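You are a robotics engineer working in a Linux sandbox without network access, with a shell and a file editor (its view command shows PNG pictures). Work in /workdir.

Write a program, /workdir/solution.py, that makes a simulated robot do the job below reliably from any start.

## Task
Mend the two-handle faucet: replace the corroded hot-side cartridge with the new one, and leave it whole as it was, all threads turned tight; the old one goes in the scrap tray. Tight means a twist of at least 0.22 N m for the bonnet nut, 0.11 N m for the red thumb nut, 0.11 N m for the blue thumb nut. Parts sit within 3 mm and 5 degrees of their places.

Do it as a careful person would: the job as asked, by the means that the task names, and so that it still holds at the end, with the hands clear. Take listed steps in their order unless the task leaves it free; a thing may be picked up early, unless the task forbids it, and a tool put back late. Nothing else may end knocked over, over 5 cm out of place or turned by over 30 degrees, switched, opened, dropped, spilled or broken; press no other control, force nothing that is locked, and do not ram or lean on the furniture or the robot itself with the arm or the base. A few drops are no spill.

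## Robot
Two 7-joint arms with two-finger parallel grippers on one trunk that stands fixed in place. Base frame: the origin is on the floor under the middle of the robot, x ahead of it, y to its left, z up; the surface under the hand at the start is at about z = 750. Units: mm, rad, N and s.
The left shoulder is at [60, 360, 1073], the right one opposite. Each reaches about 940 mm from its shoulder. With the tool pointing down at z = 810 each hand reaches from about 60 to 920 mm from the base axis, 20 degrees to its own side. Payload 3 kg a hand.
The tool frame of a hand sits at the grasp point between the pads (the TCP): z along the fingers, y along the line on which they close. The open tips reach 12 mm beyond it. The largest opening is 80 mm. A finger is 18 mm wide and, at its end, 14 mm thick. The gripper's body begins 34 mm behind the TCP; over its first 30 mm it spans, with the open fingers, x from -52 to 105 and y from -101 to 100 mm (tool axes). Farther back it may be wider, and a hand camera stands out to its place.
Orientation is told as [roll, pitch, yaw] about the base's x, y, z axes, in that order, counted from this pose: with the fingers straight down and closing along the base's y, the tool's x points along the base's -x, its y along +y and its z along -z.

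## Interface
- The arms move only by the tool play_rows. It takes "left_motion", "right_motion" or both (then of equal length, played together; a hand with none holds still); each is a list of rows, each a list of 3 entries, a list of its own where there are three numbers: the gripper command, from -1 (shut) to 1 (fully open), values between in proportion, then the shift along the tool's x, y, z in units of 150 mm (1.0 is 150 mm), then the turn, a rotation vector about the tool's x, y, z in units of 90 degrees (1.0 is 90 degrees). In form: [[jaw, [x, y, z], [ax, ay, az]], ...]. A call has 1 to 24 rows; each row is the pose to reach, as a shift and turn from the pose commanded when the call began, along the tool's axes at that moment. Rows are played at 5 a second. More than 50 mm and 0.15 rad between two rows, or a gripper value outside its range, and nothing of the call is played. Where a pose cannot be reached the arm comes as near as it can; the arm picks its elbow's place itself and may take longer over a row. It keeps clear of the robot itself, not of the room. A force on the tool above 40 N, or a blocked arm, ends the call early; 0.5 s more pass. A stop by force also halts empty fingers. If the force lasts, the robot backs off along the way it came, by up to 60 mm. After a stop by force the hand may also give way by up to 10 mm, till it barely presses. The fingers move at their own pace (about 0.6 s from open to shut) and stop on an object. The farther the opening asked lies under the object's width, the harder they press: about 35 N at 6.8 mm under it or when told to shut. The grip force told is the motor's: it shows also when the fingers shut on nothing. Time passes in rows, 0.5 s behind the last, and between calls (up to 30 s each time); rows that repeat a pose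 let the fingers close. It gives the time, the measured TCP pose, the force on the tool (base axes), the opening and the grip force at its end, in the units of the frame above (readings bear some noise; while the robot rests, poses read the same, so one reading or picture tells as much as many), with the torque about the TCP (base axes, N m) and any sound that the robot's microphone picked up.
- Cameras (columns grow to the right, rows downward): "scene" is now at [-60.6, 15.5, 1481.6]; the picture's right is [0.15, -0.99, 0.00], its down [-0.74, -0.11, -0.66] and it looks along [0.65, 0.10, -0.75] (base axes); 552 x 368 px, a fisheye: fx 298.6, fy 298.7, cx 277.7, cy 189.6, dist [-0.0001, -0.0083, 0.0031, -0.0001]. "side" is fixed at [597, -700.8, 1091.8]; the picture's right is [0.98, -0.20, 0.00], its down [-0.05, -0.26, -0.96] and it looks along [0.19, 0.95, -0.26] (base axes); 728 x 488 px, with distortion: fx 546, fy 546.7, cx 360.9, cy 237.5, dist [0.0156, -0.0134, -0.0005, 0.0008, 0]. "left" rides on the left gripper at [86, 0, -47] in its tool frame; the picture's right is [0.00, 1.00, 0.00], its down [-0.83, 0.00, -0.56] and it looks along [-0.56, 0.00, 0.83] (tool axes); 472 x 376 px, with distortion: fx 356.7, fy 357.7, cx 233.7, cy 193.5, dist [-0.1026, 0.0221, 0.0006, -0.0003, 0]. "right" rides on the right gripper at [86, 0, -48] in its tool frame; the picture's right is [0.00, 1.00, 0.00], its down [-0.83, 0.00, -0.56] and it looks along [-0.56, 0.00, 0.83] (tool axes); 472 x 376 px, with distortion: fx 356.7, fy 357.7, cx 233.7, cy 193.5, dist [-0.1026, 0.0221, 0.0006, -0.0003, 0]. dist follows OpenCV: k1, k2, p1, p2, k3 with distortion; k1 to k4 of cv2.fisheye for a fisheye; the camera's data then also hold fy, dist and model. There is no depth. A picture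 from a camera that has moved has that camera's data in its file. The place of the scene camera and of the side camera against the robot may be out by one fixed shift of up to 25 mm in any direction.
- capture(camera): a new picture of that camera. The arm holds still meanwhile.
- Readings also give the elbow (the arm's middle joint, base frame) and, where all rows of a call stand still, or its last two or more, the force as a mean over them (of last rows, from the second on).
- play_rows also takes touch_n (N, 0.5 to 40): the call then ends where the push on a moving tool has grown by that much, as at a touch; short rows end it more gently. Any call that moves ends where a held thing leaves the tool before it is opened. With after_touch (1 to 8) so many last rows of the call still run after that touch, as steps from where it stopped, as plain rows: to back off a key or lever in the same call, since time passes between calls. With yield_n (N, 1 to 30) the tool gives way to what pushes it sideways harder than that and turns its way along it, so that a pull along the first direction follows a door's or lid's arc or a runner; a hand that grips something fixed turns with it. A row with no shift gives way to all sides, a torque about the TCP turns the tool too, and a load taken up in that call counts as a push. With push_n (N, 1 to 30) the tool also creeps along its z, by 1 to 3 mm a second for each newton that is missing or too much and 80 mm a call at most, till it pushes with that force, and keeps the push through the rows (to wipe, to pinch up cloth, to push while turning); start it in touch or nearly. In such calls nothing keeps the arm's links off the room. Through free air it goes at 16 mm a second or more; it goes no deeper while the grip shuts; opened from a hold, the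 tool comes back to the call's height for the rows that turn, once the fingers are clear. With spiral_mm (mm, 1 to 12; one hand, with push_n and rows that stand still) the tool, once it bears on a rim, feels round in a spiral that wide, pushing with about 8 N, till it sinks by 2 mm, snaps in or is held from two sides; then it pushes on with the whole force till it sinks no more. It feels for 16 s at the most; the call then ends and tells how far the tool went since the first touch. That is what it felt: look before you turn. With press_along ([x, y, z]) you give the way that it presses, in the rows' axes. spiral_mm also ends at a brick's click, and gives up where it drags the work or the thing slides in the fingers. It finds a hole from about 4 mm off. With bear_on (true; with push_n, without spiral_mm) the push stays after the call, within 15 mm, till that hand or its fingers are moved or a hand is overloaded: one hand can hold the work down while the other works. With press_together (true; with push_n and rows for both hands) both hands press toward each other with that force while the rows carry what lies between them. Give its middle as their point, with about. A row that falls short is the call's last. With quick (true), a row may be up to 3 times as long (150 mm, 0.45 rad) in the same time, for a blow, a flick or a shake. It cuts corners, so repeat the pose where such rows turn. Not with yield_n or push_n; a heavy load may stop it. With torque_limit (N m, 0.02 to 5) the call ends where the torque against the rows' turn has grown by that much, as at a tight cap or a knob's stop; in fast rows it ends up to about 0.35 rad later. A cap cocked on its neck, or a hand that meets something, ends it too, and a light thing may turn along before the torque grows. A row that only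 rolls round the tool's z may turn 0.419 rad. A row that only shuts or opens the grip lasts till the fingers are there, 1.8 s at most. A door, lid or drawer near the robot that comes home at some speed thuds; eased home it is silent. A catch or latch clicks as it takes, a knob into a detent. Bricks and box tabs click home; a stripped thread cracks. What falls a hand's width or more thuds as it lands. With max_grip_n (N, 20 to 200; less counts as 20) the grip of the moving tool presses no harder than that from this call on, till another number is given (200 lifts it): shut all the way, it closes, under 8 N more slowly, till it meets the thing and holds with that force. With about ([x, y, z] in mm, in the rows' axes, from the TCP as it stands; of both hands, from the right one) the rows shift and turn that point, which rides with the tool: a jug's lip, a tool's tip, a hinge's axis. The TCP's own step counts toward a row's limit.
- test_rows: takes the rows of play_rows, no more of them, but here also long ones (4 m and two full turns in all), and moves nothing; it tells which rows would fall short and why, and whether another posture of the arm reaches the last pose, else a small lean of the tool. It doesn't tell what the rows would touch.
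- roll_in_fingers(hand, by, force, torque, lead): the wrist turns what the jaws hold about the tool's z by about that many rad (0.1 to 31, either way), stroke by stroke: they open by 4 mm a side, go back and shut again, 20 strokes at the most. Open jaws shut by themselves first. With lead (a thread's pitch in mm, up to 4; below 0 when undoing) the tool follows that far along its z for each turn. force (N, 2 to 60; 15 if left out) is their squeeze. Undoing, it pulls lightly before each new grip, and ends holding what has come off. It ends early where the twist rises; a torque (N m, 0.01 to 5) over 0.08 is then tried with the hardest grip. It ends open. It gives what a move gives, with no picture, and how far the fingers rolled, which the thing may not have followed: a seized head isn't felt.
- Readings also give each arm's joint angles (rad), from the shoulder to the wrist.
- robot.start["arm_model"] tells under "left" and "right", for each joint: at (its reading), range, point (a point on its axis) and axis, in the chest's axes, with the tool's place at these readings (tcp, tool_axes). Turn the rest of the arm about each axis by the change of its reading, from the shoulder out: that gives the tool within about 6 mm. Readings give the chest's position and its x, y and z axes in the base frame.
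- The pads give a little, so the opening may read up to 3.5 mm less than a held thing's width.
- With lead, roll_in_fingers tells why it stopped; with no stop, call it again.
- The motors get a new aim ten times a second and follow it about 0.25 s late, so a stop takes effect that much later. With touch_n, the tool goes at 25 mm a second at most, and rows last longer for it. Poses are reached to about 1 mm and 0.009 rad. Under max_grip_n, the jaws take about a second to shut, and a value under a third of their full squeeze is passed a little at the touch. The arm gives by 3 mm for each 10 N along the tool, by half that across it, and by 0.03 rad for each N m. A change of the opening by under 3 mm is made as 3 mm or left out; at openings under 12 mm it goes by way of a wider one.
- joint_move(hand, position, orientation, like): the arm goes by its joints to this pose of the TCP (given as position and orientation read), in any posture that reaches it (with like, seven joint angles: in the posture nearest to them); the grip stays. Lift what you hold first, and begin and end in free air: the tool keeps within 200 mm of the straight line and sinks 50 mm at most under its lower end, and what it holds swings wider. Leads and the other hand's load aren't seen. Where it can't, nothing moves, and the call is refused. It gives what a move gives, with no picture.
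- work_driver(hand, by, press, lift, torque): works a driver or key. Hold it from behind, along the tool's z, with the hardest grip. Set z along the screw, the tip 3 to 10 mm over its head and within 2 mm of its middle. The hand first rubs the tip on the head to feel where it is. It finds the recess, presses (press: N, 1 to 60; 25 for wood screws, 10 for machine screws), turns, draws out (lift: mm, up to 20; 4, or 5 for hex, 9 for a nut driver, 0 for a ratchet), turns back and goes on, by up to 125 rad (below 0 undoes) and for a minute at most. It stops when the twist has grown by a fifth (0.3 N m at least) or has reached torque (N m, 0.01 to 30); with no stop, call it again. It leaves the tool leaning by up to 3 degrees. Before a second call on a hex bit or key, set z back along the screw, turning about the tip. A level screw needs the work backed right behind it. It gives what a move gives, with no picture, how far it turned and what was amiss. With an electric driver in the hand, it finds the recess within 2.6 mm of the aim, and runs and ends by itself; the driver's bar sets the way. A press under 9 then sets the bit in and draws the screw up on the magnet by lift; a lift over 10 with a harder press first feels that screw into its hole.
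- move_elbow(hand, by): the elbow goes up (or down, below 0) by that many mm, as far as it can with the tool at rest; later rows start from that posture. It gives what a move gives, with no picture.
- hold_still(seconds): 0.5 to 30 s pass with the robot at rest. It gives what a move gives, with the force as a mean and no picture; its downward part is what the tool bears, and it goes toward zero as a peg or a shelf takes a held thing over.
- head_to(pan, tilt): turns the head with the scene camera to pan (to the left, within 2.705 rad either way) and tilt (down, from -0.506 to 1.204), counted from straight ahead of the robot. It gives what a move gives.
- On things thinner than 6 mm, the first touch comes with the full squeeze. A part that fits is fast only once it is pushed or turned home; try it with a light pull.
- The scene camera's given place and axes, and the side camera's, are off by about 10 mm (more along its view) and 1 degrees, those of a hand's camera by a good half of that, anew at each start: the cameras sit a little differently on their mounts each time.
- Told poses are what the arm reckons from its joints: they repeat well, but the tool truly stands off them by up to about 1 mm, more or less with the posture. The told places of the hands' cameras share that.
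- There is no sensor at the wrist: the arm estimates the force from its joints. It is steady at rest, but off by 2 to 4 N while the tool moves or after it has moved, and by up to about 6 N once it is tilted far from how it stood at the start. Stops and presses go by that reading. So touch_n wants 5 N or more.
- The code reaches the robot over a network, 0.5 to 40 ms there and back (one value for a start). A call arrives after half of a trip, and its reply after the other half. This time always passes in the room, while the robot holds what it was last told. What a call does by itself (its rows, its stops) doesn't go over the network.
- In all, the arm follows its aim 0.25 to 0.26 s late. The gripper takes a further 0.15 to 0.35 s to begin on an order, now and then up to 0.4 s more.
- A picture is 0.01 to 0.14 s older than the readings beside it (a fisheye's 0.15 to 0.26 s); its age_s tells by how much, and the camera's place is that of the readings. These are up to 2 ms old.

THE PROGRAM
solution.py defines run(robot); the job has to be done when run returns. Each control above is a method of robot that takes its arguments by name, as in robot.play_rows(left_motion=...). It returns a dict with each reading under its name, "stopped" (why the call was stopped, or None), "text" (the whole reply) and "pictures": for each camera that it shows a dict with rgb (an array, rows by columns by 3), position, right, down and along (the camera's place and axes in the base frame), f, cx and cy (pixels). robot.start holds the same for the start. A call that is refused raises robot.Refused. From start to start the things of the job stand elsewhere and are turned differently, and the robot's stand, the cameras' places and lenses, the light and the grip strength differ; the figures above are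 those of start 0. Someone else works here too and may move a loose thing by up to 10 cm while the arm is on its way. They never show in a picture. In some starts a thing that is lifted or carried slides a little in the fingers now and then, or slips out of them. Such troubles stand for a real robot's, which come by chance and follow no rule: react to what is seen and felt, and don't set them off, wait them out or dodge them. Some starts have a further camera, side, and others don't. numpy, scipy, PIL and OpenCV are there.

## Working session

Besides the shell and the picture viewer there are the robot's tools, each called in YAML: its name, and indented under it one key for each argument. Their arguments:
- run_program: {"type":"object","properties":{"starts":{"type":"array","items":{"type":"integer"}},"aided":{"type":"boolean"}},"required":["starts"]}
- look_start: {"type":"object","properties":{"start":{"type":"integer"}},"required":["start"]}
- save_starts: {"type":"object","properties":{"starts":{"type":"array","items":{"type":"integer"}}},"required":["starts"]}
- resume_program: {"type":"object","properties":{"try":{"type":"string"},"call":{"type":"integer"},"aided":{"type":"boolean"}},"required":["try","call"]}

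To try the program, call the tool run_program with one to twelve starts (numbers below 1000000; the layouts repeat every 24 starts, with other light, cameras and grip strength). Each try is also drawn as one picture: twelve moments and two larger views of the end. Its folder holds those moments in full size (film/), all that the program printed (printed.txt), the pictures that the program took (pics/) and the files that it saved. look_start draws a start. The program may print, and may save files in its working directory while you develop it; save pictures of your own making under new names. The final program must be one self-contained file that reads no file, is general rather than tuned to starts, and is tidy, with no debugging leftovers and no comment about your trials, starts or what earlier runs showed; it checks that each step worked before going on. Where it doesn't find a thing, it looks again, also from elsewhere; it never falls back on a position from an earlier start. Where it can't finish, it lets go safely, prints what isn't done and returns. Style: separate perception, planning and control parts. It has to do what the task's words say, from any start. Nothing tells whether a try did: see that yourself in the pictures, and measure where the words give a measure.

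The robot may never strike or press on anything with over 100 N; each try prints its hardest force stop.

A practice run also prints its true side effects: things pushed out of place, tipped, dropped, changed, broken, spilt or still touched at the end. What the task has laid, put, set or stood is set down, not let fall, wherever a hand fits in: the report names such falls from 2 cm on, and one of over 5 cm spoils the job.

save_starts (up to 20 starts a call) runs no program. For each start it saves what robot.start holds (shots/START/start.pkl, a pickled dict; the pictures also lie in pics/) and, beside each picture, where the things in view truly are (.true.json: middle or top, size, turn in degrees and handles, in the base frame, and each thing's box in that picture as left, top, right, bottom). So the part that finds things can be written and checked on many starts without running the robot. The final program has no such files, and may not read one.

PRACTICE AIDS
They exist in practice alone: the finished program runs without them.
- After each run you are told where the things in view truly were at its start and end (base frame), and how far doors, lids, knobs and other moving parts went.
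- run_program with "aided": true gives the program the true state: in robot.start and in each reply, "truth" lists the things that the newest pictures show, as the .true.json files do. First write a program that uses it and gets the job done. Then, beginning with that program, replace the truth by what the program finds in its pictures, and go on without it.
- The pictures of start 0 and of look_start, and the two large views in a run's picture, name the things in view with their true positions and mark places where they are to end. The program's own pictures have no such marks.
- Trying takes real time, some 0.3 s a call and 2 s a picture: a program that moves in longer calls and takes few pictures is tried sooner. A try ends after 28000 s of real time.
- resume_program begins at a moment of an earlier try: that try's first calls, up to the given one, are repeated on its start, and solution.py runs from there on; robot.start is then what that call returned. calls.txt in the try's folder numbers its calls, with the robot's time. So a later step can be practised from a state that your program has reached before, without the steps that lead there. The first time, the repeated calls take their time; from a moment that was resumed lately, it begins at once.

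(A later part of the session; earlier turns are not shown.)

```bash
cd /workdir; ls; ls src dev; wc -l src/*; cat dev/build.sh; cat src/1_model*
```

```text
__pycache__
dev
pics
runs
shots
solution.py
src
src_013
start0
tab.py
dev:
5_job_old.py
base.py
build.sh
ds.py
e1.py
e2.py
e3.py
e4.py
e5.py
e6.py
e7.py
e8.py
exp1.py
exp2.py
exp3.py
exp4.py
exp5.py
hook.py
kin.py
lg.sh
mock.py
mont.py
mz.py
p14.py
per0.py
pr.sh
t1.py
t10.py
t11.py
t12.py
t2.py
t3.py
t4.py
t5.out
t5.py
t6.py
t7.py
t8.py
t9.py
tools.py
v1.py
v2.py
v3.py

src:
1_model.py
2_perception.py
3_planning.py
4_control.py
5_scout.py
6_fitter.py
7_job.py
  220 src/1_model.py
  309 src/2_perception.py
  338 src/3_planning.py
  220 src/4_control.py
  175 src/5_scout.py
  217 src/6_fitter.py
   94 src/7_job.py
 1573 total
cd /workdir; cat src/[1-9]_*.py > solution.py; [ "$1" = final ] || cat dev/hook.py >> solution.py; python3 -m py_compile solution.py && wc -l solution.py
"""Replaces the hot-side cartridge of a two-handle faucet.

Lengths are in mm and angles in degrees, in the robot's base frame, unless a name says otherwise.
"""
from dataclasses import dataclass, replace
from functools import partial
from itertools import chain, islice, product

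import cv2
import numpy as np
from scipy.optimize import least_squares
from scipy.spatial.transform import Rotation

UP = np.array([0.0, 0.0, 1.0])


def heading(yaw):
    return np.array([np.cos(np.radians(yaw)), np.sin(np.radians(yaw)), 0.0])


def bearing(vector):
    return float(np.degrees(np.arctan2(vector[1], vector[0])))


def at_height(point, z):
    return np.array([point[0], point[1], z])


def ring(radius, height, count=72):
    angle = np.arange(count) * 2 * np.pi / count
    return np.column_stack([radius * np.cos(angle), radius * np.sin(angle), np.full(count, height)])


def leaning(lean, yaw):
    """The rotation that turns by yaw and leans the upright by that much toward it."""
    return Rotation.from_euler("yz", [lean, yaw], degrees=True).as_matrix()


class Trouble(Exception):
    """A step has not worked."""


# ======================================================================================
# The faucet and its parts
# ======================================================================================

ROUGH_TABLE_HEIGHT = 750.0
FAUCET_HEIGHT = 133.0
HANDLES_APART = 204.0
STEM_SHOULDER, STEM_TIP = 110.0, 123.5      # over the table, with the cartridge fitted


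@dataclass(frozen=True)
class Shape:
    """A round thing: convex pieces from the top down, each made of rings (radius, height)."""
    pieces: tuple
    colour: str = ""
    underside: tuple = ()   # the pieces from the foot up, for a view from below

    @property
    def rings(self):
        return np.array([ring for piece in self.pieces for ring in piece])

    @property
    def radius(self):
        return self.rings[:, 0].max()

    @property
    def height(self):
        return self.rings[:, 1].max()

    def depth(self, axis):
        """How far the thing reaches down from its middle when its axis points this way."""
        radii, heights = self.rings.T
        return np.max(radii * np.hypot(*axis[:2]) - (heights - self.height / 2) * axis[2])


@dataclass(frozen=True)
class Lie:
    """How a shape lies: where its middle is and how it is turned from the upright."""
    shape: Shape
    middle: np.ndarray
    turn: np.ndarray

    @classmethod
    def upright(cls, shape, foot):
        return cls(shape, foot + shape.height / 2 * UP, np.eye(3))

    @property
    def axis(self):
        return self.turn[:, 2]

    @property
    def foot(self):
        return self.middle - self.shape.height / 2 * self.axis

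    @property
    def lean(self):
        return float(np.degrees(np.arccos(np.clip(self.axis[2], -1, 1))))

    @property
    def stands(self):
        return self.lean < 1

    @property
    def points(self):
        return self.foot + np.vstack([ring(*level, 12) for level in self.shape.rings]) @ self.turn.T

    def moved(self, shift):
        return replace(self, middle=self.middle + shift)

    def changed(self, change):
        """Shifted by the first three numbers, tipped by the last two (rad)."""
        tip = Rotation.from_rotvec(np.append(change[3:], 0)).as_matrix()
        return Lie(self.shape, self.middle + change[:3], self.turn @ tip)


@dataclass(frozen=True)
class Part:
    name: str
    shape: Shape
    standing: Shape         # the edges that show best when it stands by itself
    fitted: Shape           # and when it is the topmost part on the faucet
    level: float            # of its foot over the table, when fitted
    grip: float             # where the fingers take it, over its foot
    width: float            # between the pads
    tilt: float = 0.0       # of the hand, so that the palm clears the stem
    pitch: float = 0.0
    turns: float = 0.0

    @property
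    def opening(self):
        return self.width + 15

    @property
    def slender(self):
        return self.shape.height > 4 * self.shape.radius

    @property
    def most_tilt(self):
        """Of a hand that sets the part down; beyond it the wrist would touch the table."""
        return 85.0 if self.slender else 68.0

    @property
    def thread(self):
        """How much higher it sits when it is screwed off."""
        return self.pitch * self.turns


@dataclass(frozen=True)
class Vessel:
    name: str
    colour: str
    side: float
    floor: float
    rim: float


def circle(radius, height):
    return ((radius, height),)


def cylinder(radius, low, high):
    return ((radius, low), (radius, high))


def stem(level, hidden):
    """The stem's pieces for a part whose foot is at `level` and which hides `hidden` mm of it."""
    shoulder, tip = STEM_SHOULDER - level, STEM_TIP - level
    thread = cylinder(2.9, max(hidden, shoulder), tip)
    shank = cylinder(5.9, hidden, shoulder - 1.4) + circle(4.5, shoulder)
    return (thread, shank) if hidden < shoulder else (thread,)


def thumb_nut(colour):
    body = cylinder(10.7, 0.0, 14.3) + circle(8.05, 17.0)
    shape = Shape((circle(8.05, 17.0), body), colour, (circle(3.3, 0.0), body))
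    plain = Shape((body,), colour)
    return Part(f"{colour} thumb nut", shape, plain, plain, 116.0, 16.0, 21.1, pitch=1.0, turns=3.0)


def cartridge(name, colour):
    pieces = stem(52.0, 19.4) + (cylinder(12.0, 17.0, 19.4), cylinder(10.3, 0.0, 17.0))
    upper = Shape(stem(52.0, 19.4) + (cylinder(12.0, 18.5, 19.4),), colour)
    in_socket = Shape(stem(52.0, 19.4) + (circle(12.0, 19.4) + cylinder(13.7, 6.0, 16.5),), colour)
    return Part(name, Shape(pieces, colour, pieces[::-1]), upper, in_socket, 52.0, 48.0, 11.3)


def handle():
    body = cylinder(21.6, 0.0, 26.5)
    shape = Shape((circle(3.7, 26.5), body), "white", (circle(6.2, 0.0), body))
    return Part("handle", shape, shape, Shape(stem(89.0, 26.5) + (body,), "white"), 89.0, 21.0, 42.8)


def trim_cover():
    hole, top, edge = circle(6.7, 33.3), circle(18.9, 33.3), circle(24.4, 27.5)
    body = circle(24.4, 0.0) + edge + top
    shape = Shape((hole, top, top + edge, body), "", (circle(20.3, 0.0), circle(24.4, 0.0), body))
    return Part("trim cover", shape, Shape((hole, top, edge)), Shape(stem(52.0, 33.3) + (top, edge)),
                52.0, 22.0, 48.5, tilt=40.0)


def bonnet_nut():
    body = cylinder(17.5, 0.0, 18.0)
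    shape = Shape((circle(6.2, 18.0), body), "brass", (circle(14.2, 0.0), body))
    return Part("bonnet nut", shape, shape, Shape(stem(58.0, 18.0) + (body,), "brass"),
                58.0, 13.5, 35.0, tilt=40.0, pitch=1.5, turns=3.0)


def socket():
    shape = Shape((circle(11.1, 16.5), circle(13.7, 16.5), cylinder(13.7, 0.0, 16.5)), "brass")
    return Part("socket", shape, shape, shape, 52.0, 0.0, 0.0)


RED_NUT, BLUE_NUT = thumb_nut("red"), thumb_nut("blue")
OLD_CARTRIDGE, NEW_CARTRIDGE = cartridge("old cartridge", "green"), cartridge("new cartridge", "brass")
HANDLE, COVER, BONNET, SOCKET = handle(), trim_cover(), bonnet_nut(), socket()
PARTS = (RED_NUT, BLUE_NUT, OLD_CARTRIDGE, NEW_CARTRIDGE, HANDLE, COVER, BONNET, SOCKET)
DISH = Vessel("spares dish", "blue", 100.0, 4.0, 14.0)
TRAY = Vessel("scrap tray", "red", 130.0, 4.0, 22.0)
```

```bash
cd /workdir; cat src/4_control*
```

```text
# ======================================================================================
# Control
# ======================================================================================

LIGHT_GRIP, FIRM_GRIP, FULL_GRIP = 20.0, 30.0, 200.0
TOUCH = 6.0
REACH = 785.0       # from the shoulder, with the fingers pointing down
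SHUT_TIPS = 12.3    # how far the shut fingers reach beyond the tool's point


class Arm:
    """One arm with its gripper and its camera."""

    def __init__(self, robot, side, bench):
        self.robot, self.side, self.bench = robot, side, bench
        self.outward = 1 if side == "left" else -1
        self.shoulder = np.array([60.0, 360.0 * self.outward, 1073.0])
        self.mount = np.zeros(6)
        self.held = None
        self.jaw = 1.0
        self.pose = Pose(np.zeros(3), 0.0)
        self._read(robot.start)
        self._take_up_reading()

    # ---- readings ----

    def _read(self, reply):
        self.tcp = np.array(reply[f"{self.side}_position"])
        turn = Rotation.from_euler("xyz", reply[f"{self.side}_orientation"])
        self.axes = turn.as_matrix() @ np.diag([-1.0, 1.0, -1.0])
        self.gap = reply[f"{self.side}_finger_gap"]

    def _turned_from(self, pose):
        return (bearing(np.cross(self.axes[:, 1], UP)) - pose.yaw + 180) % 360 - 180

    def _take_up_reading(self):
        """Goes on from where the arm is, after it has not gone where it was told."""
        self.commanded = (self.tcp, self.axes)
        tilt = np.degrees(np.arcsin(self.axes[2, 0]))
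        self.pose = replace(self.pose, yaw=self.pose.yaw + self._turned_from(self.pose),
                            tilt=tilt if abs(tilt) > 1 else 0.0)
        self.pose = self.pose.moved(self.tcp - self.pose.tcp)

    @property
    def point(self):
        """Where the pose's point really is."""
        return self.pose.point + self.tcp - self.pose.tcp

    def look(self):
        return View(self.robot.capture(camera=self.side)["pictures"][self.side], self.mount)

    # ---- reach ----

    def facing(self, point, roll=0.0):
        """The yaw at which the wrist is rolled outward by that much."""
        return bearing(point - self.shoulder) + self.outward * roll

    def yaw_range(self, point, beyond=0.0):
        return sorted((self.facing(point, -170 - beyond), self.facing(point, 100 + beyond)))

    def overreach(self, point):
        return np.linalg.norm((point - self.shoulder)[:2]) - REACH

    def drawn_in(self, pose):
        """The pose, pulled toward the shoulder as far as it is out of reach."""
        wrist = pose.tcp - 210 * pose.axes[:, 2]
        return pose.moved(-max(self.overreach(wrist), 0) * heading(self.facing(wrist)))

    def reaches(self, pose):
        poses = self.bench.route(self.pose, pose, self.held, self.drawn_in)
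        rows = self._rows(poses[::len(poses) // 23 + 1] + [pose])
        return "fall short" not in self.robot.test_rows(**rows)["text"]

    # ---- moves ----

    def _rows(self, poses):
        tcp, axes = self.commanded
        return {f"{self.side}_motion": [
            [self.jaw, ((pose.tcp - tcp) @ axes / 150).tolist(),
             (Rotation.from_matrix(axes.T @ pose.axes).as_rotvec() / (np.pi / 2)).tolist()] for pose in poses]}

    def _play(self, poses, **options):
        """Plays the poses as rows. Gives False if a touch has ended them."""
        for first in range(0, len(poses), 24):
            some, start, (tcp, _) = poses[first:first + 24], self.pose, self.commanded
            reply = self.robot.play_rows(**self._rows(some), **options)
            self._read(reply)
            self.pose, self.commanded = some[-1], (some[-1].tcp, some[-1].axes)
            stopped = reply["stopped"] or ""
            if "touch_n" in options and "as much as was asked" in stopped:
                way = self.pose.tcp - tcp
                self.pose = self.pose.moved((np.clip((self.tcp - tcp) @ way / (way @ way), 0, 1) - 1) * way)
                self.commanded = (self.pose.tcp, self.pose.axes)
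                self._check_hold()
                return False
            if stopped or "out of reach" in reply["text"]:
                self.pose = min([start, *some], key=lambda pose: np.linalg.norm(pose.tcp - self.tcp)
                                + abs(self._turned_from(pose)))
                self._take_up_reading()
                self._check_hold(stopped)
                raise Trouble(stopped or f"the {self.side} arm cannot reach that far")
            self._check_hold()
            if self.jaw > -1:
                self.trim(0.25)
        return True

    def go(self, pose, step=25.0):
        self._play(path(self.pose, pose, step))

    def travel(self, pose):
        self._play(self.bench.route(self.pose, pose, self.held, self.drawn_in))

    def back_off(self):
        """Takes the empty hand straight up, over everything."""
        rise = self.bench.headroom(self.pose, None)
        if rise > 1:
            self.go(self.pose.moved(rise * UP), step=20)

    def rest(self):
        """Takes the hand up and back, out of the way."""
        self.back_off()
        self.go(Pose(np.array([430.0, 460.0 * self.outward, self.bench.table + 340]), 0.0), step=35)

    def trim(self, share=1.0):
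        """In free air: makes up, in the following moves, for how far the hand stands off its aim."""
        tcp, axes = self.commanded
        turn = Rotation.from_matrix(axes.T @ self.axes).as_rotvec()
        self.commanded = (tcp + share * (self.tcp - tcp), axes @ Rotation.from_rotvec(0.25 * turn).as_matrix())

    def feel(self, z, force=TOUCH):
        """Goes slowly down to z. Gives False if it meets something on the way."""
        return self._play(path(self.pose, self.pose.at(z), 2.5), touch_n=force)

    def sink(self, z, beyond=0.0):
        """Goes down till it bears, to `beyond` under z at most. Gives how far over z it has come to rest."""
        for force in (TOUCH, TOUCH + 2, TOUCH + 2):
            before = self.point[2]
            if self.feel(z - beyond, force) or self.point[2] < z + 1.5 or self.point[2] > before - 1:
                break
        rest = self.point[2]
        if rest > self.pose.point[2] + 2:
            self.go(self.pose.at(rest))
        return rest - z

    def spiral_in(self):
        """Presses the held part down and feels round for the hole."""
        reply = self.robot.play_rows(**{f"{self.side}_motion": [[self.jaw, [0, 0, 0], [0, 0, 0]]] * 3},
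                                     push_n=8, spiral_mm=4, press_along=(-UP @ self.axes).tolist())
        self._read(reply)
        self._take_up_reading()
        self._check_hold(reply["stopped"] or "")

    # ---- the fingers ----

    def set_opening(self, width):
        """The fingers go to this opening during the next move."""
        self.held = None
        self.jaw = float(np.clip(width / 40 - 1, -1, 1))

    def open(self, width):
        self.set_opening(width)
        self._play([self.pose])

    def let_go(self):
        if self.held:
            self.open(self.held.opening)
        self.back_off()

    def grip(self, grasp, force=LIGHT_GRIP):
        """Shuts the fingers on the part; from then on the hand works about the part's foot."""
        self.jaw = -1.0
        self._play([self.pose], max_grip_n=force)
        if abs(self.gap - grasp.width) > 2.5:
            self.open(grasp.opening)
            raise Trouble(f"the {grasp.part.name} is not between the fingers")
        offset = (grasp.pose.point - self.tcp) @ self.pose.axes
        offset[1] = grasp.pose.offset[1]
        self.pose = self.pose.by(offset)
        self.held = replace(grasp, pose=self.pose)

    def _check_hold(self, stopped=""):
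        held = self.held
        if held and ("left the tool" in stopped or self.gap < 0.4 * held.width):
            if not self.bench.on_faucet(held.part):
                self.bench.lies[held.part] = Lie.upright(held.part.shape, self.bench.floor_under(self.tcp))
                self.bench.astray.add(held.part)
            self.open(held.opening)
            raise Trouble(f"the {held.part.name} has slipped out of the fingers")

    def pulls_free(self):
        """Whether the held part follows a light pull upward."""
        start = self.pose
        for _ in range(2):
            before = self.tcp[2]
            self.go(self.pose.moved(3.0 * UP))
            if self.tcp[2] - before < 1.6:
                self.go(start)
                return False
        return True

    def turn(self, yaw, pitch):
        """Turns the held nut to this yaw, following its thread."""
        self.go(replace(self.pose.moved(pitch * (yaw - self.pose.yaw) / 360 * UP), yaw=yaw))

    def stroke(self, yaw, pitch):
        """Turns the held nut to this yaw. Gives False if the pads slip round it instead.

        The nuts have flats, so the opening swells and shrinks while the pads slip, and only then.
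        """
        start = self.pose.yaw
        gaps = []
        for angle in (3, 11, 19, 27) if self.pose.tilt else (4, 11.5, 19, 26.5, 34, 41.5):
            self.turn(start + np.sign(yaw - start) * angle, pitch)
            gaps.append(self.gap)
        follows = np.ptp(gaps) < 0.45
        if follows:
            self.turn(yaw, pitch)
        return follows
```

```bash
cd /workdir; cat src/6_fitter* src/7_job*
```

```text
# ======================================================================================
# Handling the parts
# ======================================================================================

class Fitter:
    """Does the handwork with one arm."""

    def __init__(self, arm):
        self.arm, self.bench, self.scout = arm, arm.bench, Scout(arm)

    # ---- picking up and setting down ----

    def close_on(self, grasp, force=LIGHT_GRIP):
        """Goes down round the part and grips it."""
        arm, bench, part, goal = self.arm, self.bench, grasp.part, grasp.pose
        top = max(grasp.lie(goal).points[:, 2].max(), bench.table + COVER.shape.height)
        arm.set_opening(grasp.opening)
        arm.travel(goal.moved((top + 4 - goal.hand(grasp.opening)[:, 2].min()) * UP))
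        arm.trim()
        if part in bench.lies:
            bench.astray.add(part)
        if arm.sink(goal.point[2]) > 2:
            raise Trouble(f"something is in the way of the fingers at the {part.name}")
        arm.grip(grasp, force)
        bench.note_taken(part)

    def work_grasp(self, part):
        """The work grasp for a loose part, or None if it does not stand, or stands badly."""
        arm, lie = self.arm, self.bench.lies[part]
        grasps = self.bench.work_grasps(part, lie.foot, *arm.yaw_range(lie.foot)) if lie.stands else ()
        return next((grasp for grasp in islice(grasps, 20) if arm.reaches(grasp.pose)), None)

    def take_as_it_lies(self, part):
        arm = self.arm
        grasps = self.bench.any_grasps(part, *arm.yaw_range(self.bench.lies[part].middle, beyond=10))
        grasp = next((grasp for grasp in grasps[:80] if arm.reaches(grasp.pose)), None)
        if not grasp:
            self.bench.astray.add(part)
            raise Trouble(f"the fingers cannot get at the {part.name}")
        self.close_on(grasp)

    def stand_ready(self, part):
        """Sees to it that a loose part stands upright with room around it. Gives its work grasp."""
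        for _ in range(ATTEMPTS):
            self.arm.set_opening(part.opening)
            grasp = None if part in self.bench.astray else self.work_grasp(part)
            self.scout.locate(part, *((grasp.pose.yaw, grasp.pose.tilt) if grasp else ()))
            grasp = self.work_grasp(part)
            if grasp:
                return grasp
            self.take_as_it_lies(part)
            self.park()
            self.bench.astray.add(part)
        raise Trouble(f"the {part.name} does not stand up")

    def pick_up(self, part):
        """Takes a loose part in its work grasp, after a last look from close by."""
        arm, bench = self.arm, self.bench
        pose = self.stand_ready(part).pose
        arm.travel(pose.moved((part.shape.height + 38 - part.grip) * UP))
        foot, support = best_match(arm.look(), part.standing, pose.point, 6)
        if support < 0.8 * FOUND:
            bench.astray.add(part)
            raise Trouble(f"the {part.name} is no longer in its place")
        self.close_on(Grasp.for_work(part, foot, pose.yaw))

    def set_down(self, poses):
        """Lowers the held part at the first of these poses where it finds a floor, and lets go."""
        arm, bench, held = self.arm, self.bench, self.arm.held
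        for pose in islice(filter(arm.reaches, poses), ATTEMPTS):
            arm.travel(pose)
            early = arm.sink(pose.point[2], beyond=12)
            lie = held.lie(pose)
            if -10 < early < SLIDE:
                bench.note_set_down(held.part, lie, doubtful=abs(early) > 3)
                return arm.let_go()
            bench.blocked.append(Block(lie.middle, bench.table + max(early, 10), 10))
        raise Trouble(f"there is no place for the {held.part.name}")

    def park(self):
        self.set_down(self.bench.parking(self.arm.held))

    def withdraw(self):
        """Sets down what the hand holds, and takes the hand out of the way."""
        held = self.arm.held
        if held and not self.bench.on_faucet(held.part):
            self.park()
            self.bench.astray.add(held.part)
        self.arm.let_go()
        self.arm.rest()

    # ---- threads ----

    def stroke_range(self, part):
        if part.tilt:
            return self.bench.work_yaw(part) - 30, self.bench.work_yaw(part) + 30
        return self.arm.yaw_range(self.bench.seat(part))

    def regrip(self, part, yaw, force=LIGHT_GRIP):
        """Opens the fingers, swings back to this yaw and takes the nut again."""
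        grasp = Grasp.for_work(part, self.bench.seat(part), yaw)
        self.arm.open(part.opening - 3)
        self.arm.go(grasp.pose)
        self.arm.grip(grasp, force)

    def unscrew(self, part):
        """Turns the held nut off its thread."""
        arm, slack = self.arm, self.bench.slack
        low, high = self.stroke_range(part)
        follows = False
        for _ in range(int((part.turns + 2) * 360 / (high - low))):
            start = arm.pose.yaw
            if follows:
                arm.turn(high, part.pitch)
            else:
                follows = arm.stroke(high, part.pitch)
            slack[part] = min(slack[part] + follows * part.pitch * (high - start) / 360, part.thread)
            if slack[part] > part.thread - 0.05 * part.pitch and arm.pulls_free():
                return
            self.regrip(part, low, LIGHT_GRIP if follows else FULL_GRIP)
        raise Trouble(f"the {part.name} does not come off")

    def screw_on(self, part):
        """Turns the held nut down its thread, until the light grip slips round it."""
        arm, slack = self.arm, self.bench.slack
        low, high = self.stroke_range(part)
        arm.go(arm.pose.moved(-0.7 * UP))
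        for _ in range(int((part.turns + 2) * 360 / (high - low))):
            start = arm.pose.yaw
            if not arm.stroke(low, part.pitch):
                if slack[part] > 0.4 * part.pitch:
                    raise Trouble(f"the {part.name} jams on its thread")
                slack[part] = 0.0
                return
            slack[part] = max(slack[part] - part.pitch * (start - low) / 360, 0.0)
            self.regrip(part, high)
        raise Trouble(f"the {part.name} does not take on its thread")

    def tighten(self, part):
        """Turns the nut on until a firm grip slips round it, which takes well over the twist asked."""
        yaw = np.mean(self.stroke_range(part))
        for _ in range(2 * ATTEMPTS):
            self.regrip(part, yaw + 30, FIRM_GRIP)
            if not self.arm.stroke(yaw - 30, 0.0):
                return
        raise Trouble(f"the {part.name} does not get tight")

    # ---- at the faucet ----

    def grip_fitted(self, part, yaw):
        self.arm.set_opening(part.opening)
        self.scout.find_fitted(part, yaw, part.tilt)
        self.close_on(Grasp.for_work(part, self.bench.seat(part), yaw), FIRM_GRIP if part.pitch else LIGHT_GRIP)

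    def insert(self, part, yaw):
        """Lowers the held part over the stem, or into the socket, until it is home."""
        arm, bench = self.arm, self.bench
        bench.slack[part] = part.thread
        seat = bench.seat(part)
        arm.travel(replace(arm.pose, point=seat, yaw=yaw))
        for z in bench.narrows():
            if z > seat[2] and arm.feel(z + 4):
                arm.trim()
        early = arm.sink(seat[2], beyond=5)
        for _ in range(2):
            if early > 1.5:
                arm.spiral_in()
                early = arm.sink(seat[2], beyond=5)
        if not -2.5 < early <= 1.5:
            raise Trouble(f"the {part.name} does not go home")
        bench.note_fitted(part)

    def lift_off(self, part):
        """Takes the part off the faucet, if it is on it, and parks it."""
        bench = self.bench
        self.scout.take_stock(part)
        if bench.on_faucet(part):
            self.grip_fitted(part, self.stroke_range(part)[0] if part is RED_NUT else bench.work_yaw(part))
            if part.pitch:
                self.unscrew(part)
            elif not self.arm.pulls_free():
                raise Trouble(f"the {part.name} is stuck")
            bench.stack.remove(part)
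            self.park()

    def take_off(self, part):
        self.lift_off(part)
        self.stand_ready(part)

    def put_on(self, part):
        """Fits the part. If an earlier attempt has left it on the faucet, it begins by taking it off."""
        bench = self.bench
        self.lift_off(part)
        yaw = self.stroke_range(part)[1] if part is RED_NUT else bench.work_yaw(part)
        self.arm.set_opening(part.opening)
        self.scout.find_fitted(bench.stack[-1], yaw, part.tilt)
        self.pick_up(part)
        self.insert(part, yaw)
        if part.pitch:
            self.screw_on(part)
            self.tighten(part)
        self.arm.let_go()
        self.scout.find_fitted(part, self.arm.pose.yaw, part.tilt)

    def put_in(self, part, vessel):
        """Sets a loose part down in the middle of a vessel."""
        arm, bench = self.arm, self.bench
        for _ in range(ATTEMPTS):
            arm.set_opening(part.opening)
            self.scout.locate(part)
            if bench.lies_in(part, vessel):
                return
            self.take_as_it_lies(part)
            self.set_down(bench.places_in(vessel, arm.held))
        raise Trouble(f"the {part.name} does not stay in the {vessel.name}")


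# ======================================================================================
# The job
# ======================================================================================

class Job:
    def __init__(self, robot):
        self.robot, self.bench = robot, Bench()
        self.left, self.right = (Fitter(Arm(robot, side, self.bench)) for side in ("left", "right"))

    def steps(self):
        off, on = (RED_NUT, HANDLE, COVER, BONNET, OLD_CARTRIDGE), (NEW_CARTRIDGE, BONNET, COVER, HANDLE)
        return [
            ("find the faucet", self.find_faucet),
            ("find the new cartridge", self.find_new_cartridge),
            *((f"take off the {part.name}", partial(self.left.take_off, part)) for part in off),
            ("put the old cartridge in the scrap tray", self.scrap_old_cartridge),
            *((f"fit the {part.name}", partial(self.left.put_on, part)) for part in on),
            ("fit the red thumb nut", self.fit_red_nut),
            ("make sure that the blue thumb nut is tight", self.tighten_blue_nut),
        ]

    def find_faucet(self):
        self.right.arm.rest()
        self.left.scout.find_faucet([self.robot.start["pictures"][side] for side in ("left", "right")])

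    def find_new_cartridge(self):
        floor = self.left.scout.find_vessel(DISH, self.bench.place(240, 0))
        self.bench.lies[NEW_CARTRIDGE] = Lie.upright(NEW_CARTRIDGE.shape, floor)
        self.left.scout.locate(NEW_CARTRIDGE)

    def scrap_old_cartridge(self):
        """The left hand has stood the old cartridge on the table; the right hand takes it from there."""
        bench, left, right, part = self.bench, self.left, self.right, OLD_CARTRIDGE

        def out_of_reach():
            return bench.on_faucet(part) or right.arm.overreach(bench.lies[part].middle) > -15

        if not right.scout.calibrated or out_of_reach():
            left.take_off(part)
            if out_of_reach():
                left.pick_up(part)
                left.park()
                left.stand_ready(part)
        left.arm.rest()
        if not right.scout.calibrated:
            foot = bench.lies[part].foot
            bench.lies[part] = Lie.upright(part.shape, right.scout.calibrate(part.standing, foot, lambda _: foot[2]))
        right.scout.find_vessel(TRAY, bench.place(-240, 30))
        right.put_in(part, TRAY)
        right.arm.rest()
        bench.note_taken(part)

    def fit_red_nut(self):
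        bench = self.bench
        self.left.put_on(RED_NUT)
        if abs(self.left.scout.feel_top(bench.hot) - bench.table - FAUCET_HEIGHT) > 1.5:
            raise Trouble("the red thumb nut stands at another height than before")

    def tighten_blue_nut(self):
        fitter, other = (self.left, self.right) if self.bench.cold[1] > 0 else (self.right, self.left)
        other.arm.rest()
        fitter.grip_fitted(BLUE_NUT, np.mean(fitter.stroke_range(BLUE_NUT)) + 30)
        fitter.tighten(BLUE_NUT)
        fitter.arm.let_go()

    def clear_hands(self):
        self.left.withdraw()
        self.right.withdraw()

    def persist(self, name, step):
        """Does the step; after a mishap it clears the hands and begins it anew. Gives whether it has worked."""
        for attempt in range(ATTEMPTS):
            try:
                if attempt:
                    self.clear_hands()
                step()
                return True
            except (Trouble, self.robot.Refused) as trouble:
                print(f"While trying to {name}: {trouble}.")
        return False


def run(robot):
    job = Job(robot)
    steps = job.steps()
    while steps and job.persist(*steps[0]):
        steps.pop(0)
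    job.persist("take the hands away", job.clear_hands)
    if steps:
        print("Not done: " + "; ".join(name for name, _ in steps) + ".")
    else:
        print("The faucet is mended and the old cartridge is in the scrap tray.")
```

```bash
cd /workdir; cat src/3_planning*
```

```text
# ======================================================================================
# Planning
# ======================================================================================

SLIDE = 22.0        # how far a held part may have slid down in the fingers
LEAST_TILT = -15.0  # beyond this the camera would be lower than the fingertips


@dataclass(frozen=True)
class Pose:
    """The hand leans by `tilt` toward `yaw`, away from its camera, and works about `point`.

    The point rides with the hand, at `offset` in the tool's frame; with a part, it is the part's
    foot. The yaw is not wrapped, as the wrist cannot go round.
    """
    point: np.ndarray
    yaw: float
    tilt: float = 0.0
    offset: tuple = (0.0, 0.0, 0.0)

    @property
    def axes(self):
        return leaning(self.tilt, self.yaw) @ np.diag([-1.0, 1.0, -1.0])

    @property
    def tcp(self):
        return self.point - self.axes @ self.offset

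    def by(self, offset):
        """The same pose of the hand, told by another point."""
        return replace(self, point=self.tcp + self.axes @ offset, offset=tuple(offset))

    def about(self, point):
        return self.by((point - self.tcp) @ self.axes)

    def moved(self, shift):
        return replace(self, point=self.point + shift)

    def at(self, z):
        return replace(self, point=at_height(self.point, z))

    def toward(self, other, share):
        start = self.by(other.offset)
        return replace(other, **{name: getattr(start, name) * (1 - share) + getattr(other, name) * share
                                 for name in ("point", "yaw", "tilt")})

    def hand(self, opening):
        """Points on the fingers, the palm, the wrist and the camera."""
        fingers = [(x, side * (opening / 2 + y), z) for x in (-9, 9) for side in (-1, 1)
                   for y, z in ((0, 12), (14, 12), (0, -10), (20, -10), (26, -34))]
        palm = [(side * x, y, z) for side in (-1, 1) for y in np.linspace(-101, 101, 15)
                for x, z in ((7, -34), (20, -34), (26, -50), (33, -66), (33, -100))]
        wrist = [(x, y, z) for x, y, _ in ring(48.0, 0.0, 12) for z in (-110, -140, -170)]
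        camera = list(product((45, 65, 85, 108), (-24, 0, 24), (-28, -70)))
        return self.tcp + np.array(fingers + palm + wrist + camera) @ self.axes.T


def path(start, goal, step):
    """Poses from start to goal, spaced as the rows of a call may be."""
    distance = np.linalg.norm(goal.point - start.by(goal.offset).point)
    angle = np.hypot(goal.yaw - start.yaw, goal.tilt - start.tilt)
    only_rolls = start.tilt == goal.tilt == 0 and distance < 1.5
    count = int(np.ceil(max(distance / step, angle / (23.0 if only_rolls else 8.0), 1) - 1e-6))
    return [start.toward(goal, (k + 1) / count) for k in range(count)]


def through(corners, step):
    return [pose for start, goal in zip(corners, corners[1:]) for pose in path(start, goal, step)]


def viewpoint(target, yaw, tilt, z):
    """The pose at height z from which the camera has the target ahead of the fingers."""
    pose = Pose(at_height(target, z), yaw, tilt)
    camera = pose.tcp + pose.axes @ (86.0, 0.0, -47.0)
    ray = pose.axes @ (-0.62, 0.0, 0.78)
    seen = camera + ray * (target[2] - camera[2]) / ray[2]
    shift = (target - seen) @ heading(yaw)
    return pose.moved((shift if tilt else min(shift, 0.0)) * heading(yaw))


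@dataclass(frozen=True)
class Grasp:
    """How the hand takes a part: its pose about the part's foot, and the part's turn in it."""
    part: Part
    pose: Pose
    turn: np.ndarray
    width: float
    opening: float

    @classmethod
    def for_work(cls, part, foot, yaw):
        """The grasp with which the part is taken off the faucet and put on it."""
        pose = Pose(foot + part.grip * UP, yaw, part.tilt, (0.0, 0.0, part.tilt / 10)).about(foot)
        return cls(part, pose, pose.axes.T, part.width, part.opening)

    def lie(self, pose):
        """How the part lies when the hand that holds it has this pose."""
        turn = pose.axes @ self.turn
        return Lie(self.part.shape, pose.point + self.part.shape.height / 2 * turn[:, 2], turn)

    def release(self, most_tilt):
        """The hand's tilt that stands the part up, or else lays it flat; and a measure of what is left."""
        tilts = np.arange(LEAST_TILT, most_tilt + 1)
        up = np.column_stack([np.sin(np.radians(tilts)), 0 * tilts, -np.cos(np.radians(tilts))])
        leans = np.degrees(np.arccos(np.clip(up @ self.turn[:, 2], -1, 1)))
        left = np.minimum(leans, 40 + np.abs(leans - 90)) + 0.02 * np.abs(tilts)
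        return tilts[left.argmin()], left.min()


@dataclass(frozen=True)
class Block:
    """An obstacle from the table up to `top`: a rectangle, grown all round by `rounding`."""
    middle: np.ndarray
    top: float
    rounding: float
    yaw: float = 0.0
    half: tuple = (0.0, 0.0)

    def distance(self, points):
        apart = np.abs((points - self.middle) @ np.column_stack([heading(self.yaw), heading(self.yaw + 90)]))
        return np.linalg.norm(np.maximum(apart - self.half, 0), axis=-1) - self.rounding


class Bench:
    """What stands where, and where there is room for the hand."""

    def __init__(self):
        self.table = ROUGH_TABLE_HEIGHT
        self.hot = self.cold = None                     # the axes of the two sides
        self.stack = [SOCKET, OLD_CARTRIDGE, BONNET, COVER, HANDLE, RED_NUT]    # on the hot side
        self.slack = dict.fromkeys(PARTS, 0.0)          # how far each nut is backed off its seat
        self.lies = {}                                  # of the loose parts
        self.astray = set()                             # the loose parts whose lie is in doubt
        self.vessels = {}                               # the floor of each, as a block
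        self.blocked = []                               # what has been felt but not seen

    # ---- the faucet ----

    @property
    def along(self):
        return bearing(self.hot - self.cold)

    def place(self, left, front):
        """The place on the table so far to the hot side, and to the front, of the faucet's middle."""
        middle = at_height((self.hot + self.cold) / 2, self.table)
        return middle + left * heading(self.along) + front * heading(self.along + 90)

    def seat(self, part):
        """Where the part's foot is when it is on the faucet."""
        axis = self.cold if part is BLUE_NUT else self.hot
        return at_height(axis, self.table + part.level + self.slack[part])

    def on_faucet(self, part):
        return part is BLUE_NUT or part in self.stack

    def work_yaw(self, part):
        """The yaw at which the left hand has room for this part at the faucet."""
        return self.along + {BONNET: 25, COVER: 0, OLD_CARTRIDGE: -180, NEW_CARTRIDGE: -180}.get(part, -90)

    def narrows(self):
        """The heights, from the top down, at which a part that is put on may catch."""
        if self.stack[-1] is SOCKET:
            return [self.seat(SOCKET)[2] + SOCKET.shape.height]
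        return [self.table + STEM_TIP, self.table + STEM_SHOULDER]

    # ---- the loose parts ----

    def note_taken(self, part):
        self.lies.pop(part, None)
        self.astray.discard(part)

    def note_fitted(self, part):
        self.note_taken(part)
        self.stack.append(part)

    def note_set_down(self, part, lie, doubtful):
        self.lies[part] = self.settled(lie)
        if doubtful or not lie.stands:
            self.astray.add(part)

    def settled(self, lie):
        """The lie, made exact if it is nearly that of a part which stands on a floor."""
        floor = self.floor_under(lie.foot)
        return Lie.upright(lie.shape, floor) if lie.lean < 10 and abs(lie.foot[2] - floor[2]) < 4 else lie

    def could_lie(self, part, lie):
        """Whether this may be the part, and not its twin on the cold side or another loose part."""
        others = [self.lies[other] for other in self.lies if other is not part and other not in self.astray]
        return (lie.points[:, 2].min() > self.table - 6 and np.hypot(*(lie.middle - self.cold)[:2]) > 25
                and all(np.linalg.norm(lie.middle - other.middle) > 15 for other in others))

    def lies_in(self, part, vessel):
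        floor, points = self.vessels[vessel], self.lies[part].points
        return floor.distance(points).max() <= 0 and points[:, 2].min() < floor.top + 5

    def search_places(self, last):
        places = [self.place(left, front) for left, front in product((-220, 0, 220), (150, -60))]
        return [self.floor_under(last), *sorted(places, key=lambda place: np.linalg.norm(place - last))]

    def patches(self, place):
        """The middles of the patches around the place on which a part could lie."""
        grid = [at_height(place, self.table) + (PATCH * x, PATCH * y, 0) for x, y in product(range(-2, 3), repeat=2)]
        raised = [patch + 44 * UP for patch in grid if self.floors()[0].distance(patch) < PATCH / 2]
        return [*grid, *raised, at_height(self.hot, self.table + 90)]

    # ---- obstacles ----

    def floors(self):
        """The things that a part may stand on."""
        return [Block(self.place(0, 0), self.table + 36, 0, self.along, (150, 55)),
                Block(self.place(0, 0), self.table + 52, 30, self.along, (102, 0)), *self.vessels.values()]

    def floor_under(self, point):
        return at_height(point, max([self.table] + [b.top for b in self.floors() if b.distance(point) <= 0]))

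    def blocks(self, without=None):
        blocks = [*self.floors(), *self.blocked,
                  Block(self.place(0, 0), self.table + 131, 20),
                  Block(self.place(0, 68), self.table + 131, 10, self.along, (0, 66)),
                  Block(self.cold, self.table + FAUCET_HEIGHT, 25)]
        blocks += [Block(self.hot, self.seat(part)[2] + part.shape.height, part.shape.radius)
                   for part in self.stack if part is not without]
        for vessel, floor in self.vessels.items():
            blocks += [Block(floor.middle + (vessel.side / 2 - 1.5) * heading(yaw), self.table + vessel.rim,
                             1.5, yaw, (0, vessel.side / 2)) for yaw in floor.yaw + 90 * np.arange(4)]
        for part, lie in self.lies.items():
            if part is not without:
                length = np.hypot(*lie.axis[:2]) * part.shape.height / 2 * part.slender
                blocks.append(Block(lie.middle, lie.points[:, 2].max(), part.shape.radius + 2,
                                    bearing(lie.axis), (length, 0)))
        return blocks

    def rise(self, points, aside, without=None):
        """How far the points must be raised to clear all that comes within `aside` of them."""
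        tops = np.full(len(points), self.table)
        for block in self.blocks(without):
            tops = np.maximum(tops, np.where(block.distance(points) < aside, block.top, 0))
        return np.max(tops - points[:, 2])

    # ---- routes ----

    def headroom(self, pose, held):
        """How far the pose must be raised for a safe passage. A part is carried low."""
        if not held:
            return self.table + FAUCET_HEIGHT + 12 - pose.hand(80)[:, 2].min()
        hand, load = pose.hand(held.width), held.lie(pose).points
        return max(self.rise(hand, 8) + 10, self.rise(load, 12) + SLIDE, self.table + 42 - load[:, 2].min())

    def way_round(self, start, goal):
        """Corners that lead round the front of the spout, if that lies between the poses."""
        sides = [np.sign((pose.point - self.place(0, 0)) @ heading(self.along)) for pose in (start, goal)]
        return [replace(start.toward(goal, share), point=at_height(self.place(40 * side, 175), start.point[2]))
                for side, share in zip(sides, (0.5, 0.7)) if sides[0] != sides[1]]

    def route(self, start, goal, held, drawn_in):
        """Poses up from the start and over all that is in the way; an empty hand goes on down to the goal.

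        `drawn_in` brings a pose on the way within the arm's reach.
        """
        start = start.by(goal.offset)
        level, step = goal.at(start.point[2]), 16.0 if held else 40.0
        if not held and np.abs(level.hand(80) - start.hand(80)).max() < 10:
            return path(start, goal, 25)
        poses = [start] + through([start, *(self.way_round(start, level) if held else ()), level], step)
        poses[1:-1] = map(drawn_in, poses[1:-1])
        heights = np.array([start.point[2] + self.headroom(pose, held) for pose in poses])
        heights[[0, -1]] = np.maximum(heights[[0, -1]], (start.point[2], goal.point[2]))
        run = np.cumsum([0] + [np.linalg.norm(a.point - b.point) for a, b in zip(poses, poses[1:])])
        heights = np.max(heights - 1.5 * np.maximum(np.abs(run[:, None] - run) - 16, 0), axis=1)
        poses = [pose.at(z) for pose, z in zip(poses, heights)]
        down = [] if held or heights[-1] - goal.point[2] < 0.1 else path(poses[-1], goal, 25)
        return path(start, poses[0], 12 if held else 20) + through(poses, 42) + down

    # ---- grasps and places ----

    def work_grasps(self, part, foot, low, high):
        """The work grasps of a standing part for which there is room, the usual one first."""
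        usual = self.along if part.tilt else self.work_yaw(part)
        yaws = sorted(usual + 15 * np.arange(-18, 19), key=lambda yaw: abs(yaw - usual))
        for aside, yaw in product((8, 4), yaws):
            grasp = Grasp.for_work(part, foot, yaw)
            fits_wrist = abs(yaw - usual) <= 60 if part.tilt else low <= yaw <= high
            if fits_wrist and self.rise(grasp.pose.hand(grasp.opening), aside, part) < -1:
                yield grasp

    def any_grasps(self, part, low, high):
        """Grasps of the part as it lies. Those that let the hand stand it up come first."""
        lie, height = self.lies[part], part.shape.height
        centre = lie.foot + (part.grip if part.slender or lie.lean < 20 else height / 2) * lie.axis
        yaws = low + (bearing(lie.axis) + 15 * np.arange(24) - low) % 360
        rated = []
        for yaw, tilt, (play, aside) in product(yaws[yaws <= high], (LEAST_TILT, 0, 20, 40, 60), ((15, 7), (8, 2))):
            askew = abs(lie.axis @ heading(yaw + 90))
            by_the_ends = askew > 0.96 and not part.slender
            width = height if by_the_ends else part.width
            pose = Pose(centre, yaw, tilt)
            rise = max(self.rise(pose.hand(width + play), aside, part) + 1.2, 0)
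            round_side = abs(lie.axis[2]) < 0.7 and not by_the_ends
            most_rise = 10 if round_side else lie.points[:, 2].max() - centre[2] + 5
            if (by_the_ends or askew < 0.2) and rise <= most_rise:
                pose = pose.moved(rise * UP).about(lie.foot)
                grasp = Grasp(part, pose, pose.axes.T @ lie.turn, width, width + play)
                rated.append((grasp.release(part.most_tilt)[1] + rise + 0.15 * abs(tilt) - play, grasp))
        return [grasp for _, grasp in sorted(rated, key=lambda pair: pair[0])]

    def resting(self, held, floor, yaw, tilt):
        """The pose in which the held part, or else a fingertip, touches this place on a floor."""
        pose = replace(held.pose, yaw=yaw, tilt=tilt)
        lie = held.lie(pose)
        lowest = min(lie.points[:, 2].min(), pose.hand(held.opening)[:, 2].min())
        return pose.moved(floor - at_height(lie.middle, lowest))

    def has_room(self, held, pose):
        above = pose.moved(UP)
        return max(self.rise(held.lie(above).points, 13), self.rise(above.hand(held.opening), 10)) < 0

    def parking(self, held):
        """Poses that set the held part down in front of the faucet, as upright as the hand can."""
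        part = held.part
        tilt, _ = held.release(part.most_tilt)
        steep = tilt > 45
        hot_side, cold_side = (product((165, 180) if steep else (135, 158, 180), lefts)
                               for lefts in (range(140, 341, 10), range(-100, -231, -10)))
        places = chain(cold_side, hot_side) if part is OLD_CARTRIDGE else chain(hot_side, cold_side)
        yaws = self.along - np.array([240, 215]) if steep else [self.along if part.tilt else self.work_yaw(part)]
        for (front, left), yaw in product(places, yaws):
            floor = self.place(left, front)
            pose, later = self.resting(held, floor, yaw, tilt), Grasp.for_work(part, floor, yaw)
            if self.has_room(held, pose) and (steep or self.has_room(later, later.pose)):
                yield pose

    def places_in(self, vessel, held):
        """Poses that set the held part down in the middle of the vessel."""
        tilt, _ = held.release(-LEAST_TILT)
        for turn in (0, 45, -45, 90, -90):
            yield self.resting(held, self.vessels[vessel].middle, held.pose.yaw + turn, tilt)
```

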